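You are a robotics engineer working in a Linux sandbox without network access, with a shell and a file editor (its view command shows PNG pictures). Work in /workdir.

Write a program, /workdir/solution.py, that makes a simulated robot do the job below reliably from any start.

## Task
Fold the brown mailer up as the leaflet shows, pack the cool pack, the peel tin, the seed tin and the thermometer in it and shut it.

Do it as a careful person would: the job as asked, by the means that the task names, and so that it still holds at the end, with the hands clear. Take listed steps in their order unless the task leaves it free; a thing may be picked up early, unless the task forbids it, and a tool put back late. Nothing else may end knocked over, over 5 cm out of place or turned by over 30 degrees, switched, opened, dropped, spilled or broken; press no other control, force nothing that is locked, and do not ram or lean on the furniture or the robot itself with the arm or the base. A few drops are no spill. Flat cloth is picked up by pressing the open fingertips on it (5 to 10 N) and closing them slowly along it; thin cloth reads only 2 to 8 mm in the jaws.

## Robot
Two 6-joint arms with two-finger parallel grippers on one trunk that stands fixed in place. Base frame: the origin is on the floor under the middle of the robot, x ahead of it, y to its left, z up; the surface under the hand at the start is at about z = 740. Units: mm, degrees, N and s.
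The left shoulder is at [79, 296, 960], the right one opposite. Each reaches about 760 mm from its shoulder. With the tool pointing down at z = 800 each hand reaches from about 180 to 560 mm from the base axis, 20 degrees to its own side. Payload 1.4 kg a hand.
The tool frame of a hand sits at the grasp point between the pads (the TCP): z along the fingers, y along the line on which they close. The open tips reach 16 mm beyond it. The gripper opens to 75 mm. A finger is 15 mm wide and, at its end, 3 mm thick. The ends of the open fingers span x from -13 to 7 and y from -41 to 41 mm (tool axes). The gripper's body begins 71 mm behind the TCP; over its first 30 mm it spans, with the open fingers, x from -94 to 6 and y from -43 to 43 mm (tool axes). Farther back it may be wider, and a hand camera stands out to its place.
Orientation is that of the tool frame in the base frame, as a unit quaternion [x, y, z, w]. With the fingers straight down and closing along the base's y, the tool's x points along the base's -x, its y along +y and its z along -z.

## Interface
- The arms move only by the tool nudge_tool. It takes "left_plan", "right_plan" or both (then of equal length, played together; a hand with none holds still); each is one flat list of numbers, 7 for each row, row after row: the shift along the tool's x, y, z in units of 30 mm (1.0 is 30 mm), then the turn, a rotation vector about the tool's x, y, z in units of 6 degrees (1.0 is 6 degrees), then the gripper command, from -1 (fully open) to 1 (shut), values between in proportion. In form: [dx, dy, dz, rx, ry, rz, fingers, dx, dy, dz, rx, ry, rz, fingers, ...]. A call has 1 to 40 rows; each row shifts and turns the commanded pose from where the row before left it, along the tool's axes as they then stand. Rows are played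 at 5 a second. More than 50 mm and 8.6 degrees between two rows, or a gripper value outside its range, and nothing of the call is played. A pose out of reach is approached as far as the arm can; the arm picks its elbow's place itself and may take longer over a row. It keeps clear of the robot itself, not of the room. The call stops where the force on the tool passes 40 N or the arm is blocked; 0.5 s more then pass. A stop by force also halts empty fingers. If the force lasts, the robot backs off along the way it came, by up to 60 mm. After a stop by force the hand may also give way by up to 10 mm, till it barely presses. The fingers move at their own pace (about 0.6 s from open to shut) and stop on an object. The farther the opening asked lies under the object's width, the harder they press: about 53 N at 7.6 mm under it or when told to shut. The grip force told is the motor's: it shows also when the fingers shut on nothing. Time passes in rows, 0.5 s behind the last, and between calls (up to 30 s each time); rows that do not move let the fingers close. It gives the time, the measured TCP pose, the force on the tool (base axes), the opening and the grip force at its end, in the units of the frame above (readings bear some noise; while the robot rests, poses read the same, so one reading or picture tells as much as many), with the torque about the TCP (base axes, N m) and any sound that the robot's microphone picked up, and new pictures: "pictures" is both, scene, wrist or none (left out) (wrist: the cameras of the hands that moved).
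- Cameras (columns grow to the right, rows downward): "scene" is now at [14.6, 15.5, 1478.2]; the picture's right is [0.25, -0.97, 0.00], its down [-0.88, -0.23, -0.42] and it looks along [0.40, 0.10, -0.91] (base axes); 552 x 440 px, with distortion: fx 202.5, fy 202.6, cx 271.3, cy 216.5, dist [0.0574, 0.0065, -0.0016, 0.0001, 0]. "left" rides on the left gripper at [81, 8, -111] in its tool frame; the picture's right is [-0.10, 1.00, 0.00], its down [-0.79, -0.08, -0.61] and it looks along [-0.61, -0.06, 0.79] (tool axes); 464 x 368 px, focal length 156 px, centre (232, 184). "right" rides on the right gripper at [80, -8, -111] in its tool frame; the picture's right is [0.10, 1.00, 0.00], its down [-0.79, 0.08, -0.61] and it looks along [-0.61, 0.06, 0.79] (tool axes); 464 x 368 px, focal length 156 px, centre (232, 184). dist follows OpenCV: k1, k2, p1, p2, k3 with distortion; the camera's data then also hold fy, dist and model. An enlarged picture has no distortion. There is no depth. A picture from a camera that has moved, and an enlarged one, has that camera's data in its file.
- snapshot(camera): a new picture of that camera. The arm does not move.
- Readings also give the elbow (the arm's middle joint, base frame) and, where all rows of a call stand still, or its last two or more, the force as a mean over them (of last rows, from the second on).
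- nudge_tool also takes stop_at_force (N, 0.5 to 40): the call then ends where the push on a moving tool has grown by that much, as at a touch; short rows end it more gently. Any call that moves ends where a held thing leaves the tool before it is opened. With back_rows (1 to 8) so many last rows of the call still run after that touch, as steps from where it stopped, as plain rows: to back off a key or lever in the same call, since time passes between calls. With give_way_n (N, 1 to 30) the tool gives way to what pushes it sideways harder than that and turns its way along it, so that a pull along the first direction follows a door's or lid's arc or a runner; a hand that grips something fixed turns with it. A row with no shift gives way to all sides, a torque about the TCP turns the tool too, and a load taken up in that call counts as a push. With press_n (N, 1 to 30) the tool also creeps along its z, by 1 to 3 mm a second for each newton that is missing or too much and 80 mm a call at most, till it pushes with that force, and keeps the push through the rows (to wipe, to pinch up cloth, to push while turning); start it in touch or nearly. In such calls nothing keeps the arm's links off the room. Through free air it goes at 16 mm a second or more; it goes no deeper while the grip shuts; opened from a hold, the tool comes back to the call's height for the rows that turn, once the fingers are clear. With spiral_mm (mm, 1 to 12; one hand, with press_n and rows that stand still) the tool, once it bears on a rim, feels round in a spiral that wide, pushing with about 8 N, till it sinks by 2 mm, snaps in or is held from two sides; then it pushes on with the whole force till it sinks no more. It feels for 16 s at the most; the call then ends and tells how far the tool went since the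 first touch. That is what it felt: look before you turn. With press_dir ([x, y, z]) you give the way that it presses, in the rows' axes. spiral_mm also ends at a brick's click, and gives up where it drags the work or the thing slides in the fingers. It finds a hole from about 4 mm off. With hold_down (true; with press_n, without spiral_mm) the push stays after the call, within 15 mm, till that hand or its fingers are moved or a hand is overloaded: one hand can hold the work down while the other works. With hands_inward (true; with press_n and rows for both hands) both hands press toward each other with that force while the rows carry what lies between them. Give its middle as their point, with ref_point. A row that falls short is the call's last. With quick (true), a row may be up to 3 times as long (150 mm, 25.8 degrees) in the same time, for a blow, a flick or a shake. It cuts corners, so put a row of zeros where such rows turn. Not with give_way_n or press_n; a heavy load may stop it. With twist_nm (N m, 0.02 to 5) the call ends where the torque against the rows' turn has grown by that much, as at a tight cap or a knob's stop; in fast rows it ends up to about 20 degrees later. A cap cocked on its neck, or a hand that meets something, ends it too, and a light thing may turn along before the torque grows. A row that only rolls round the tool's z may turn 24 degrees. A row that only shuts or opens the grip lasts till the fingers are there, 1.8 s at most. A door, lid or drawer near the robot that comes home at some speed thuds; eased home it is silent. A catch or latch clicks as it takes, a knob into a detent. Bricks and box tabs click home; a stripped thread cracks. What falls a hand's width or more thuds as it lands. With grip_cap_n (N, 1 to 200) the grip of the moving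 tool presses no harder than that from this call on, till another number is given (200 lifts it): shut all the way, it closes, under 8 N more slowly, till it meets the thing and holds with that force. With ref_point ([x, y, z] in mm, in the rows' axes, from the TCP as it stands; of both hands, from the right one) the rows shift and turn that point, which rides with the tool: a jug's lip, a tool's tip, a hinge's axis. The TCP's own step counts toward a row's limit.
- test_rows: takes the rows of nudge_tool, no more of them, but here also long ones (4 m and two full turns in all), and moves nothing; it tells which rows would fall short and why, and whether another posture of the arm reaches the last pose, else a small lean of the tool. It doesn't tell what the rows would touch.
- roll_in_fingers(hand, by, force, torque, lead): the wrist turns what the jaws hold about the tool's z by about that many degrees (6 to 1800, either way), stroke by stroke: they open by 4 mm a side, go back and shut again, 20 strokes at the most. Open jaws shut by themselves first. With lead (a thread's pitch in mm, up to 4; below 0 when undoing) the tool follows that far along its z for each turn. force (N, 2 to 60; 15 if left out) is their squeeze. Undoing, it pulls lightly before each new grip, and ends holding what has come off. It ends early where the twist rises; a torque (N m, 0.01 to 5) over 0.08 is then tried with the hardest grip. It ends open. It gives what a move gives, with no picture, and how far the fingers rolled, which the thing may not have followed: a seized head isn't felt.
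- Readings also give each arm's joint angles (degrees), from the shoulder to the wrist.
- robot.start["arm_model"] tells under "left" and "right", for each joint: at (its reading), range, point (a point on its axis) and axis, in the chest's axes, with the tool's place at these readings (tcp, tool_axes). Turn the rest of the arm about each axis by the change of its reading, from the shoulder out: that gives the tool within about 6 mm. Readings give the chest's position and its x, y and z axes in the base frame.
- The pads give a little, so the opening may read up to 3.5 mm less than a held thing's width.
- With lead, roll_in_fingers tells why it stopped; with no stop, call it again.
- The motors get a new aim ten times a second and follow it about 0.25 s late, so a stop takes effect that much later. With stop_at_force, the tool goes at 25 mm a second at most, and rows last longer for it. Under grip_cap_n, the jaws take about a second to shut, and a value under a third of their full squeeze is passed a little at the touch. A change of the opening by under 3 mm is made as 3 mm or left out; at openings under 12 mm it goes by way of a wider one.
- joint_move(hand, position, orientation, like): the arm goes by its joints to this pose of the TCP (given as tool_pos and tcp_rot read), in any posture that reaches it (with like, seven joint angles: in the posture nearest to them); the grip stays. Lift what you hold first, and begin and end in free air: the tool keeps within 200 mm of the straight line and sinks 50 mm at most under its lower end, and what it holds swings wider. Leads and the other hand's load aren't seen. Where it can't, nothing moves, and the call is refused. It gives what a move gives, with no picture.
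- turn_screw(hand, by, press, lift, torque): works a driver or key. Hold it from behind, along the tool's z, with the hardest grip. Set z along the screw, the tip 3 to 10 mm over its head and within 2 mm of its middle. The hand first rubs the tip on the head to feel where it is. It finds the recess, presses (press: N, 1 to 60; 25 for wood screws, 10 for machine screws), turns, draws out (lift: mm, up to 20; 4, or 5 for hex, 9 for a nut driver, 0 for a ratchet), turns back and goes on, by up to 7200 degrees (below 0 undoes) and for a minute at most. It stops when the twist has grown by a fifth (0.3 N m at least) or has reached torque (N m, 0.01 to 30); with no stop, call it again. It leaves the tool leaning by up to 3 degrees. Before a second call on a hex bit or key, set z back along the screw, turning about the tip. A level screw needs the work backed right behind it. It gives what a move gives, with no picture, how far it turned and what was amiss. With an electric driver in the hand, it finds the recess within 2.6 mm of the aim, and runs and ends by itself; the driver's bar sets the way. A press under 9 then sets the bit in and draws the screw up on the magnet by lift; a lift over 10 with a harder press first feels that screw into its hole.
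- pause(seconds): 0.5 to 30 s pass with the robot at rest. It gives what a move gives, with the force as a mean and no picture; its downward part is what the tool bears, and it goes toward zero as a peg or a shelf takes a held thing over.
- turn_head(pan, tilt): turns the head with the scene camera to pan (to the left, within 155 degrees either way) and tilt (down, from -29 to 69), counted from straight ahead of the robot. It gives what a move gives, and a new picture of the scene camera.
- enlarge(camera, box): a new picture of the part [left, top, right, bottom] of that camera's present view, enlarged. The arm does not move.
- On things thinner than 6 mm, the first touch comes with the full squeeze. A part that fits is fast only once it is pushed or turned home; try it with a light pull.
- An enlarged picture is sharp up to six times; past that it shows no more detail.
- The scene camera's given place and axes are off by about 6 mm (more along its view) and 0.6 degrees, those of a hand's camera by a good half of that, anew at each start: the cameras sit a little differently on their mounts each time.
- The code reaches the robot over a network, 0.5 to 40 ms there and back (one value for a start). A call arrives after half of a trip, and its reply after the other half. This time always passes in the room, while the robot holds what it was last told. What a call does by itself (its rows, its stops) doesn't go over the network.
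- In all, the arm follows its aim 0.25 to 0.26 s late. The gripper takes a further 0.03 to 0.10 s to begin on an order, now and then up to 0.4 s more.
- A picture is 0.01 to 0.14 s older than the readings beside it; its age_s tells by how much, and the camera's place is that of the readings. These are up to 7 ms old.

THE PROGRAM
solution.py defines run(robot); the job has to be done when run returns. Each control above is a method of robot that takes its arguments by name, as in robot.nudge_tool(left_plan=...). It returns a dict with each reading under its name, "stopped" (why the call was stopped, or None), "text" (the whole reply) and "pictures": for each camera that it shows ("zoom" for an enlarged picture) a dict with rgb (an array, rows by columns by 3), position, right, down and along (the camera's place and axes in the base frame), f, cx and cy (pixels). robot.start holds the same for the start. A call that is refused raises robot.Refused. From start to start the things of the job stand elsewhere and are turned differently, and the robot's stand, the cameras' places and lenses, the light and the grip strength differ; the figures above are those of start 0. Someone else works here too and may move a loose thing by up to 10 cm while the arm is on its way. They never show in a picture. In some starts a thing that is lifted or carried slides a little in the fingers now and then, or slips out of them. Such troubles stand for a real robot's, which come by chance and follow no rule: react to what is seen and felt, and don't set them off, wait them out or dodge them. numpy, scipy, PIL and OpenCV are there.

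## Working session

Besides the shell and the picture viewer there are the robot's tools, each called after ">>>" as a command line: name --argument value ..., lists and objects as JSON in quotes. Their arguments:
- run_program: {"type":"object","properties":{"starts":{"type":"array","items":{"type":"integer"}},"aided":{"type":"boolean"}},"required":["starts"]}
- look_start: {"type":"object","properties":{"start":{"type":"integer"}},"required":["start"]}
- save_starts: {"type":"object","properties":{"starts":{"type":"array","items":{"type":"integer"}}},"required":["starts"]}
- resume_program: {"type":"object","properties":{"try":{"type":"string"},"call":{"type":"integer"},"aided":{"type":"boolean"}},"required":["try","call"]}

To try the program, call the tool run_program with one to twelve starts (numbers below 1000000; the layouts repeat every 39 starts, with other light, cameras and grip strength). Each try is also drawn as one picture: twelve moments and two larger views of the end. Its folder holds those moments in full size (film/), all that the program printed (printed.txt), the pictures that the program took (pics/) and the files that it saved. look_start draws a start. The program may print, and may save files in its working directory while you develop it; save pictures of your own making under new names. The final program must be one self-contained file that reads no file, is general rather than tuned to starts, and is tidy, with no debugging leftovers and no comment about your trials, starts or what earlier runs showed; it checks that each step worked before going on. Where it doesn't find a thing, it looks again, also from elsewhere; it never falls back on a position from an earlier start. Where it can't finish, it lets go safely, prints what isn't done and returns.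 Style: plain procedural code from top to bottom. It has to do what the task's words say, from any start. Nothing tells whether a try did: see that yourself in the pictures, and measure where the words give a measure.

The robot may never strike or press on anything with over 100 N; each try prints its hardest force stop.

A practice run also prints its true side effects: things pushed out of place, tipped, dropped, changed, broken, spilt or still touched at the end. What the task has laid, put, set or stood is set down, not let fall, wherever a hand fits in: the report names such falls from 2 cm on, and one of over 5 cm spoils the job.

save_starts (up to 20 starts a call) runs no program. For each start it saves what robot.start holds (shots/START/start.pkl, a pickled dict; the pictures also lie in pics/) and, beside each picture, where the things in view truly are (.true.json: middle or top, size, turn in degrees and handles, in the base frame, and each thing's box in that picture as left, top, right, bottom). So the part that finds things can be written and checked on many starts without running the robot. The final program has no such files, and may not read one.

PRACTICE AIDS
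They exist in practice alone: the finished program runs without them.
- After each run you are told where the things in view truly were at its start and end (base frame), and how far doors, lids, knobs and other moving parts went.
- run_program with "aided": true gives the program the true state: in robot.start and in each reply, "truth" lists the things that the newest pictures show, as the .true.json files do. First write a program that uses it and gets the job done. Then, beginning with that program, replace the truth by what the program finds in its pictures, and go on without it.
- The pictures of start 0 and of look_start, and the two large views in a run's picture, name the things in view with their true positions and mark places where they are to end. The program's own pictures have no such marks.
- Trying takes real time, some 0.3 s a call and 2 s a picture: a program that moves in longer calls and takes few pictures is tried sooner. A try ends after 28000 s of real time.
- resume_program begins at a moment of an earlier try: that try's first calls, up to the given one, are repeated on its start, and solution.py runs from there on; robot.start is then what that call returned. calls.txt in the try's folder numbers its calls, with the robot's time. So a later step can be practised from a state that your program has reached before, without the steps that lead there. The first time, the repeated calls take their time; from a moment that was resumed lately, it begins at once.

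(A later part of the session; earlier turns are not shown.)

>>> resume_program --try "079_start22" --call 472 --aided true

```text
start 22: the program ran to its end; ended at 1138 s after 73 calls; force stops 0; side effects: none; picture: runs/086_start22/film.png
truly, at the start (base frame, mm): brown mailer middle [491.0, 126.0, 741.0], turned -117.0 degrees; cool pack middle [465.0, 388.0, 749.0], turned -63.0 degrees; brown mailer inside top [494.0, 124.0, 743.0], turned -117.0 degrees; peel tin middle [591.0, 403.0, 749.0], turned -72.0 degrees; seed tin middle [416.0, -138.0, 749.0], turned 22.0 degrees; thermometer middle [488.0, -252.0, 748.0], turned -174.0 degrees; brown mailer right inner wall middle [407.0, -41.0, 741.0], turned to 0.0 degrees (shut 90.0, open 0.0); brown mailer right wall top middle [422.0, -13.0, 741.0], turned to 0.0 degrees (shut 90.0, open 0.0); brown mailer right outer wall middle [436.0, 16.0, 741.0], turned to -0.0 degrees (shut 90.0, open 0.0); brown mailer right front ear middle [364.0, 61.0, 741.0], turned to -0.0 degrees (shut 90.0, open 0.0); brown mailer right back ear middle [515.0, -14.0, 741.0], turned to 0.0 degrees (shut 90.0, open 0.0); brown mailer front wall middle [414.0, 164.0, 741.0], turned to 0.0 degrees (shut 90.0, open 0.0); brown mailer right lid wing middle [597.0, -43.0, 741.0], turned to 0.0 degrees (shut 90.0, open 0.0); brown mailer back wall middle [567.0, 88.0, 741.0], turned to -0.0 degrees (shut 90.0, open 0.0); brown mailer lid middle [642.0, 50.0, 741.0], turned to -0.0 degrees (shut 90.0, open 0.0); brown mailer left front ear middle [467.0, 266.0, 741.0], turned to -0.0 degrees (shut 90.0, open 0.0)
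truly, at the end (base frame, mm): brown mailer middle [370.0, -11.0, 741.0], turned -93.0 degrees; cool pack middle [381.0, 22.0, 752.0], turned -1.0 degrees; seed tin middle [365.0, -35.0, 770.0], turned 51.0 degrees; thermometer middle [372.0, 28.0, 769.0], turned 176.0 degrees; brown mailer right wall top middle [364.0, -101.0, 799.0], turned to 91.8 degrees (shut 90.0, open 0.0); brown mailer right lid wing middle [362.0, -90.0, 814.0], turned to 97.6 degrees (shut 90.0, open 0.0); brown mailer right outer wall middle [364.0, -105.0, 771.0], turned to 89.5 degrees (shut 90.0, open 0.0); brown mailer right inner wall middle [365.0, -98.0, 771.0], turned to 87.5 degrees (shut 90.0, open 0.0); brown mailer left wall top middle [375.0, 79.0, 799.0], turned to 93.1 degrees (shut 90.0, open 0.0); brown mailer left lid wing middle [372.0, 69.0, 814.0], turned to 94.6 degrees (shut 90.0, open 0.0); brown mailer left outer wall middle [375.0, 82.0, 771.0], turned to 89.5 degrees (shut 90.0, open 0.0); brown mailer left inner wall middle [375.0, 75.0, 771.0], turned to 86.2 degrees (shut 90.0, open 0.0); brown mailer tuck flap middle [309.0, -8.0, 860.0], turned to 38.0 degrees (shut 90.0, open 0.0); brown mailer lid middle [380.0, -12.0, 831.0], turned to 54.0 degrees (shut 90.0, open 0.0); brown mailer front wall middle [314.0, -8.0, 770.0], turned to 91.0 degrees (shut 90.0, open 0.0); brown mailer back wall middle [426.0, -15.0, 771.0], turned to 91.3 degrees (shut 90.0, open 0.0)
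truly, parts that move: brown mailer right inner wall turns from 90 (shut) to 0 (open) degrees: 0 at the start, 0 to 87.5 on the way, 87.5 at the end; brown mailer right wall top turns from 90 (shut) to 0 (open) degrees: 0 at the start, 0 to 91.9 on the way, 91.8 at the end; brown mailer right outer wall turns from 90 (shut) to 0 (open) degrees: -0 at the start, -0 to 89.5 on the way, 89.5 at the end; brown mailer right front ear turns from 90 (shut) to 0 (open) degrees: -0 at the start, -0 to 89.5 on the way, 89.5 at the end; brown mailer right back ear turns from 90 (shut) to 0 (open) degrees: 0 at the start, 0 to 0 on the way, 0 at the end; brown mailer front wall turns from 90 (shut) to 0 (open) degrees: 0 at the start, 0 to 91 on the way, 91 at the end; brown mailer right lid wing turns from 90 (shut) to 0 (open) degrees: 0 at the start, 0 to 97.8 on the way, 97.6 at the end; brown mailer back wall turns from 90 (shut) to 0 (open) degrees: -0 at the start, -0 to 91.3 on the way, 91.3 at the end
.1  6.7  1.1] w 27.8 ff 0.1
487 peek alone [440.   0. -94.   0.] back:91 iL:86 iR:87 lid:26 oL:90 tL:93 tR:92 tuck:49 wL:95 wR:98
488 68 r [  0.5 -36.9  66.7] miss [ 0.5 -2.5 -1.5] F [ 0.3 -1.3  5.2] w 27.8 ff 0.0
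489 peek 68 [414.   2. -97.   0.] back:91 front:90 iR:87 lid:82 oR:90 tL:93 tR:92 tuck:49 wL:95 wR:98
492 free l [-53.  -14.8  77.7] miss [-3.  -5.1 -6.3] F [-1.6  0.9  1.6] w 0.0 ff 43.8
493 peek free [388.  -8. -97.   0.] back:91 feR:90 iL:86 lid:64 oL:90 tL:93 tR:92 tuck:48 wL:95 wR:98
496 90 l [-53.4 -20.1  58.4] miss [-3.4 -6.  -3.6] F [-4.2  1.5 13.1] w 0.0 ff 43.8
497 peek 90 [388.  -8. -97.   0.] back:91 front:90 iL:86 lid:86 oL:90 tL:93 tR:92 tuck:44 wL:95 wR:98
500 look [384.  -9. -96.] err [-4.3 -0.6  0.6] tilt 0 lid:60 tuck:14/44 feR:81/90 tR:83/92 tL:82/93
502 side [384.  -9. -96.] err [-4.3 -0.6  0.6] tilt 0 lid:55/53 tuck:38/44 tR:83/92 tL:82/93
503 AGAIN shutting the lid
510 open r [ 66.9  79.5 165.6] miss [ 2.9 -0.8 -4.7] F [-0.3 -7.2 -0.1] w 0.0 ff 43.3
511 peek open [390. -10. -95.   1.] back:90 front:90 iL:86 lid:-20 oL:90 tL:94 tR:92 tuck:40 wL:95 wR:98
515 look [386. -10. -95.] err [-4.2  0.1 -0.1] tilt 0 lid:6/7 tuck:41/40 tR:83/92 tL:82/93 iL:94/86
517 side [386. -10. -95.] err [-4.2  0.1 -0.1] tilt 0 lid:6/7 tuck:42/40 tR:83/92 tL:82/93 iL:94/86
518 AGAIN shutting the lid
526 pinch r [  3.7  13.9 133.3] miss [ 3.7  4.6 -4.9] F [ 0.1  4.3 -0.1] w 28.0 ff 0.0
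527 peek pinch [390. -10. -95.   0.] back:90 front:90 iL:86 lid:32 oL:90 tL:94 tR:92 tuck:49 wL:95 wR:98
528 alone r [  3.4  14.9 133.4] miss [ 3.4  5.6 -4.7] F [-1.3  2.3 -0.5] w 28.0 ff 0.1
529 peek alone [390. -10. -95.   0.] back:90 iL:86 iR:88 lid:31 oL:90 tL:93 tR:92 tuck:49 wL:95 wR:98
530 68 r [  1.3 -35.6  66.7] miss [ 1.3 -1.1 -1.5] F [1.6 0.1 5. ] w 28.0 ff 0.1
531 peek 68 [382.  -8. -95.   0.] back:91 front:90 feR:90 iR:88 lid:84 tL:93 tR:92 tuck:47 wL:95 wR:98
534 free l [-52.8 -11.7  78.9] miss [-2.8 -1.9 -5. ] F [-1.7  0.1  2.8] w 0.0 ff 43.8
535 peek free [373. -10. -95.   5.] back:91 front:90 iL:86 lid:70 oL:90 tL:93 tR:92 tuck:43 wL:95 wR:98
538 90 l [-52.6 -13.5  59. ] miss [-2.6  0.6 -3. ] F [-5.1  2.9 13.5] w 0.0 ff 44.3
539 peek 90 [370. -11. -94.   0.] back:91 front:91 iL:86 lid:87 oL:90 tL:93 tR:92 tuck:38 wL:95 wR:98
542 look [366. -12. -93.] err [-3.9 -0.9 -0.1] tilt 0 lid:60 tuck:15/38 feR:81/90 tR:83/92 tL:82/93 iL:94/86
544 side [366. -12. -93.] err [-3.9 -0.9 -0.1] tilt 0 lid:56/54 tuck:32/38 tR:83/92 tL:82/93 iL:94/86
no shutting the lid
```

>>> resume_program --try "079_start22" --call 491 --aided true

```text
start 22: the program ran to its end; ended at 1172 s after 60 calls; force stops 0; side effects: none; picture: runs/087_start22/film.png
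truly, at the start (base frame, mm): brown mailer middle [491.0, 126.0, 741.0], turned -117.0 degrees; cool pack middle [465.0, 388.0, 749.0], turned -63.0 degrees; brown mailer inside top [494.0, 124.0, 743.0], turned -117.0 degrees; peel tin middle [591.0, 403.0, 749.0], turned -72.0 degrees; seed tin middle [416.0, -138.0, 749.0], turned 22.0 degrees; thermometer middle [488.0, -252.0, 748.0], turned -174.0 degrees; brown mailer right inner wall middle [407.0, -41.0, 741.0], turned to 0.0 degrees (shut 90.0, open 0.0); brown mailer right wall top middle [422.0, -13.0, 741.0], turned to 0.0 degrees (shut 90.0, open 0.0); brown mailer right outer wall middle [436.0, 16.0, 741.0], turned to -0.0 degrees (shut 90.0, open 0.0); brown mailer right front ear middle [364.0, 61.0, 741.0], turned to -0.0 degrees (shut 90.0, open 0.0); brown mailer right back ear middle [515.0, -14.0, 741.0], turned to 0.0 degrees (shut 90.0, open 0.0); brown mailer front wall middle [414.0, 164.0, 741.0], turned to 0.0 degrees (shut 90.0, open 0.0); brown mailer right lid wing middle [597.0, -43.0, 741.0], turned to 0.0 degrees (shut 90.0, open 0.0); brown mailer back wall middle [567.0, 88.0, 741.0], turned to -0.0 degrees (shut 90.0, open 0.0); brown mailer lid middle [642.0, 50.0, 741.0], turned to -0.0 degrees (shut 90.0, open 0.0); brown mailer left front ear middle [467.0, 266.0, 741.0], turned to -0.0 degrees (shut 90.0, open 0.0)
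truly, at the end (base frame, mm): brown mailer middle [445.0, -3.0, 741.0], turned -97.0 degrees; cool pack middle [460.0, 31.0, 752.0], turned -4.0 degrees; brown mailer right wall top middle [434.0, -93.0, 799.0], turned to 91.7 degrees (shut 90.0, open 0.0); brown mailer right lid wing middle [433.0, -82.0, 815.0], turned to 97.5 degrees (shut 90.0, open 0.0); brown mailer right outer wall middle [434.0, -96.0, 771.0], turned to 89.5 degrees (shut 90.0, open 0.0); brown mailer right inner wall middle [435.0, -89.0, 771.0], turned to 87.6 degrees (shut 90.0, open 0.0); brown mailer left wall top middle [456.0, 86.0, 799.0], turned to 92.8 degrees (shut 90.0, open 0.0); brown mailer left lid wing middle [452.0, 77.0, 815.0], turned to 94.7 degrees (shut 90.0, open 0.0); brown mailer left outer wall middle [457.0, 89.0, 771.0], turned to 89.5 degrees (shut 90.0, open 0.0); brown mailer left inner wall middle [456.0, 82.0, 771.0], turned to 86.5 degrees (shut 90.0, open 0.0); brown mailer tuck flap middle [386.0, 4.0, 860.0], turned to 42.1 degrees (shut 90.0, open 0.0); brown mailer front wall middle [390.0, 4.0, 770.0], turned to 90.8 degrees (shut 90.0, open 0.0); brown mailer lid middle [456.0, -5.0, 831.0], turned to 53.3 degrees (shut 90.0, open 0.0); brown mailer back wall middle [501.0, -10.0, 771.0], turned to 91.3 degrees (shut 90.0, open 0.0)
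truly, parts that move: brown mailer right inner wall turns from 90 (shut) to 0 (open) degrees: 0 at the start, 0 to 87.6 on the way, 87.6 at the end; brown mailer right wall top turns from 90 (shut) to 0 (open) degrees: 0 at the start, 0 to 91.9 on the way, 91.7 at the end; brown mailer right outer wall turns from 90 (shut) to 0 (open) degrees: -0 at the start, -0 to 89.5 on the way, 89.5 at the end; brown mailer right front ear turns from 90 (shut) to 0 (open) degrees: -0 at the start, -0 to 89.5 on the way, 89.5 at the end; brown mailer right back ear turns from 90 (shut) to 0 (open) degrees: 0 at the start, 0 to 0 on the way, 0 at the end; brown mailer front wall turns from 90 (shut) to 0 (open) degrees: 0 at the start, 0 to 91 on the way, 90.8 at the end; brown mailer right lid wing turns from 90 (shut) to 0 (open) degrees: 0 at the start, 0 to 97.7 on the way, 97.5 at the end; brown mailer back wall turns from 90 (shut) to 0 (open) degrees: -0 at the start, -0 to 91.3 on the way, 91.3 at the end
492 look [469.   1. -94.] err [-4.7 -0.1  0.4] tilt 0 lid:90/54 tuck:84/38 tR:83/92 tL:82/92
492 MARK shutting the lid t=1034
492 TILTED left 8
494 side [469.   1. -94.] err [-4.7 -0.1  0.4] tilt 0 lid:56/54 tuck:33/38 tR:83/92 tL:82/92
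502 open r [ 65.4  81.  165.7] miss [ 1.4  0.7 -4.6] F [ -0.3 -10.2   0.1] w 0.0 ff 43.5
503 peek open [474.   1. -94.   2.] back:89 front:91 iL:86 lid:-20 oL:90 tL:94 tR:92 tuck:39 wL:95 wR:98
507 look [471.   2. -93.] err [-3.4 -0.4 -0.4] tilt 0 lid:5 tuck:33/39 tR:83/92 tL:82/93 iL:94/86
507 TILTED left 8
509 side [471.   2. -93.] err [-3.4 -0.4 -0.4] tilt 0 lid:4/4 tuck:35/39 tR:83/92 tL:82/93 iL:94/86
510 AGAIN shutting the lid
513 top r [ 19.4  41.2 179. ] miss [ 1.4 -0.9 -2.3] F [ 1.4 -0.6  2.2] w 2.0 ff 57.0
515 peek tuck [474.   2. -94.   0.] back:88 front:90 feR:90 lid:-20 oL:90 tL:93 tR:92 tuck:101 wL:95 wR:98
521 look [474.   1. -94.] err [-4.4  0.2  0.3] tilt 0 tuck:53 feR:81/90 tR:83/92 tL:82/93
521 TILTED left 10
523 side [474.   1. -94.] err [-4.4  0.2  0.3] tilt 0 lid:2/2 tuck:53/52 tR:83/92 tL:82/93
524 AGAIN shutting the lid
532 pinch r [  3.3  15.4 132.5] miss [ 3.3  6.1 -5.7] F [-1.9  9.1  1. ] w 28.0 ff 0.1
533 peek pinch [478.   1. -94.   0.] back:91 front:90 iL:86 lid:31 oL:90 tL:94 tR:92 tuck:53 wL:95 wR:98
534 alone r [  2.3  16.6 132.1] miss [ 2.3  7.3 -6.1] F [-2.8 10.1  0.8] w 28.0 ff 0.1
535 peek alone [478.   2. -94.   0.] back:91 iL:86 iR:88 lid:30 oL:90 tL:93 tR:92 tuck:53 wL:95 wR:98
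536 68 r [  2.1 -35.9  64.8] miss [ 2.1 -1.5 -3.4] F [0.5 0.2 3.6] w 28.0 ff 0.0
537 peek 68 [466.   1. -96.   0.] back:91 front:90 feR:90 iR:88 lid:84 tL:93 tR:92 tuck:50 wL:95 wR:98
540 free l [-52.5 -13.4  76.8] miss [-2.5 -3.7 -7.2] F [0.5 4.2 1.1] w 0.0 ff 43.8
541 peek free [445.  -3. -97.   0.] back:91 feR:90 iL:86 lid:69 oL:90 tL:93 tR:92 tuck:48 wL:95 wR:98
544 90 l [-52.8 -18.1  57.9] miss [-2.8 -4.  -4.1] F [-5.1 -0.3 12.8] w 0.0 ff 43.2
545 peek 90 [445.  -3. -97.   0.] back:91 front:91 iL:86 lid:86 oL:90 tL:93 tR:92 tuck:42 wL:95 wR:98
548 look [441.  -3. -97.] err [-4.1 -0.5  0.3] tilt 0 lid:55 tuck:37/42 feR:81/90 tR:83/92 tL:82/93
548 TILTED left 6
550 side [441.  -3. -97.] err [-4.1 -0.5  0.3] tilt 0 lid:56/53 tuck:39/42 tR:83/92 tL:82/93
no shutting the lid
```

```bash
cd /workdir && ls && wc -l src/*.py && cat src/a_base.py src/b_mailer.py
```

```text
__pycache__
act.py
build.py
cal0.py
dall.sh
dev
dev0.py
dev1.py
dry.py
ds.py
e1.py
e10.py
e2.py
e3.py
e4.py
e5.py
e6.py
e7.py
e8.py
e9.py
geo.py
job.py
kin.py
lg.sh
lib.py
mk.sh
mont.py
motion.py
ndry.py
nlib.py
old
ov.py
pics
runs
shots
solution.py
src
start0
t1.py
t10.py
t11.py
t12.py
t13.py
t2.py
t3.py
t4.py
t5.py
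t6.py
t7.py
t8.py
t9.py
tmp
top.py
trk.py
tt.py
u1.py
u2.py
u3.py
u4.py
u5.py
u6.py
u7.py
u8.py
vis0.py
x1.py
   76 src/a_base.py
   99 src/b_mailer.py
  272 src/c_arm.py
  213 src/d_sight.py
  104 src/e_calibrate.py
  211 src/f_things.py
  199 src/g_blank.py
  111 src/h_sides.py
  161 src/i_lid.py
  136 src/z_run.py
 1582 total
"""Folds the brown mailer up, packs the four things in it and shuts it."""
import re

import cv2
import numpy as np
from numpy.linalg import inv, norm
from scipy.ndimage import map_coordinates
from scipy.optimize import least_squares
from scipy.spatial.transform import Rotation

G = {}  # what is known of the robot, the mailer and the things
UP = np.array([0, 0, 1.0])


class Stopped(Exception):
    """A move was cut short, or did not have its effect; the step is to be tried again."""


class Unfinished(Exception):
    """A step cannot be brought off."""


# ---------------------------------------------------------------- geometry

def sn(deg):
    return np.sin(np.radians(deg))


def cs(deg):
    return np.cos(np.radians(deg))


def azimuth(v):
    return np.degrees(np.arctan2(v[1], v[0]))


def wrapped(deg, period=360):
    return (deg + period / 2) % period - period / 2


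def rot(axis, deg):
    x, y, z = np.asarray(axis, float) / norm(axis)
    K = np.array([[0, -z, y], [z, 0, -x], [-y, x, 0]])
    return np.eye(3) + sn(deg) * K + (1 - cs(deg)) * K @ K


def rotvec(R):
    return Rotation.from_matrix(R).as_rotvec()


def pose(R, p):
    T = np.eye(4)
    T[:3, :3], T[:3, 3] = R, p
    return T


def shift(p):
    return pose(np.eye(3), p)


def twist(x):
    return pose(Rotation.from_rotvec(x[3:]).as_matrix(), x[:3])


def xf(T, points):
    return np.asarray(points, float) @ T[:3, :3].T + T[:3, 3]


def between(A, B, t):
    turn = Rotation.from_rotvec(t * rotvec(A[:3, :3].T @ B[:3, :3])).as_matrix()
    return pose(A[:3, :3] @ turn, A[:3, 3] + t * (B[:3, 3] - A[:3, 3]))


def gap(A, B):
    """How many millimetres and degrees two poses lie apart."""
    return np.array([norm(A[:3, 3] - B[:3, 3]), np.degrees(norm(rotvec(A[:3, :3].T @ B[:3, :3])))])


# ---------------------------------------------------------------- the mailer
# Its frame: origin on the table under the middle of its floor, u to the right, v toward the lid.

TABLE = 740.0
CARD = 2.8
MIDDLE = np.array([0, 60, CARD])  # of the flat blank


def mirrored(points, su=-1, sv=1):
    return [(su * u, sv * v) for u, v in points]


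def rect(u0, u1, v0, v1):
    return [(u0, v0), (u1, v0), (u1, v1), (u0, v1)]


def both_halves(points):
    return points + mirrored(points)[::-1]


NOTCH = [(2, -104), (7.4, -107), (10.5, -114.5)]
EAR = [(90, 60), (138, 60), (141.7, 63.3), (141.7, 96.3), (117, 110.5), (90, 112.3)]
WING = [(82.2, 117.5), (93, 120), (104, 126.5), (117, 141), (131, 163.5), (131, 200.5), (82.2, 217.5)]
TUCK = [(77.2, 224), (77.2, 254.5), (75.5, 263), (70.8, 270), (63.6, 274.8), (55.2, 276.5)]
INNER = [(158.1, -54.2), (213.5, -51), (213.5, 51), (158.1, 54.2)]

# panel: the panel that it hangs on, a point of their crease, the way out from the crease, the outline when flat
PANELS = {'floor': (None, None, None, rect(-93.2, 93.2, -56.5, 56.5)),
          'front': ('floor', (0, -56.5), (0, -1), both_halves(NOTCH + [(90, -114.5), (90, -56.5)])),
          'back': ('floor', (0, 56.5), (0, 1), rect(-90, 90, 56.5, 114.4)),
          'lid': ('back', (0, 114.4), (0, 1), rect(-82.2, 82.2, 114.4, 224)),
          'tuck': ('lid', (0, 224), (0, 1), both_halves(TUCK))}
END = {1: ' right', -1: ' left'}
for s, end in END.items():
    PANELS['front ear' + end] = ('front', (90 * s, 0), (s, 0), mirrored(EAR, s, -1))
    PANELS['back ear' + end] = ('back', (90 * s, 0), (s, 0), mirrored(EAR, s))
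    PANELS['outer' + end] = ('floor', (93.2 * s, 0), (s, 0), rect(93.2 * s, 151.3 * s, -57.7, 57.7))
    PANELS['top' + end] = ('outer' + end, (151.3 * s, 0), (s, 0), rect(151.3 * s, 158.1 * s, -54.5, 54.5))
    PANELS['inner' + end] = ('top' + end, (158.1 * s, 0), (s, 0), mirrored(INNER, s))
    PANELS['wing' + end] = ('lid', (82.2 * s, 0), (s, 0), mirrored(WING, s))


def flat(x, y, yaw):
    return pose(rot(UP, yaw), [x, y, TABLE])


def place_of(B):
    return np.array([B[0, 3], B[1, 3], np.degrees(np.arctan2(B[1, 0], B[0, 0]))])


def fold(name):
    """The angle of a panel's crease, as last seen."""
    return G['folds'].get(name, 0)


def frames(folds):
    """For each panel, where its points of the flat blank go when the creases are folded by these angles."""
    F = {'floor': np.eye(4)}
    for name, (parent, c, out, _) in PANELS.items():
        if parent:
            R, c = rot([out[1], -out[0], 0], folds.get(name, 0)), np.array([*c, CARD / 2])
            F[name] = F[parent] @ pose(R, c - R @ c)
    return F


def panel_map():
    """The flat blank in half millimetres, each panel filled with its number, from 1 on."""
    image = np.zeros((1200, 1200), np.uint8)
    for i, panel in enumerate(PANELS.values()):
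        cv2.fillPoly(image, [np.round(np.array(panel[3]) * 2 + 600).astype(np.int32)], i + 1)
    return image


PANEL_MAP = panel_map()


def panel_at(uv):
    k = np.clip(uv * 2 + 600.5, 0, 1199).astype(int)
    return PANEL_MAP[k[..., 1], k[..., 0]]


def edge_points():
    """Points along the panels' edges: place, way out, panel, and how far it is to the next piece of card."""
    rows = []
    for i, panel in enumerate(PANELS.values()):
        corners = np.array(panel[3], float)
        for a, b in zip(corners, np.roll(corners, -1, 0)):
            n = max(1, round(norm(b - a) / 4))
            out = np.array([b[1] - a[1], a[0] - b[0]]) / norm(b - a)
            out *= -1 if panel_at((a + b) / 2 + 1.5 * out) == i + 1 else 1
            for p in a + np.outer((np.arange(n) + .5) / n, b - a):
                rows.append([*p, *out, i, next((d for d in range(1, 9) if panel_at(p + d * out)), 9)])
    rows = np.array(rows)
    return rows[:, :2], rows[:, 2:4], rows[:, 4].astype(int), rows[:, 5]


EDGE, EDGE_OUT, EDGE_PANEL, EDGE_GAP = edge_points()
```

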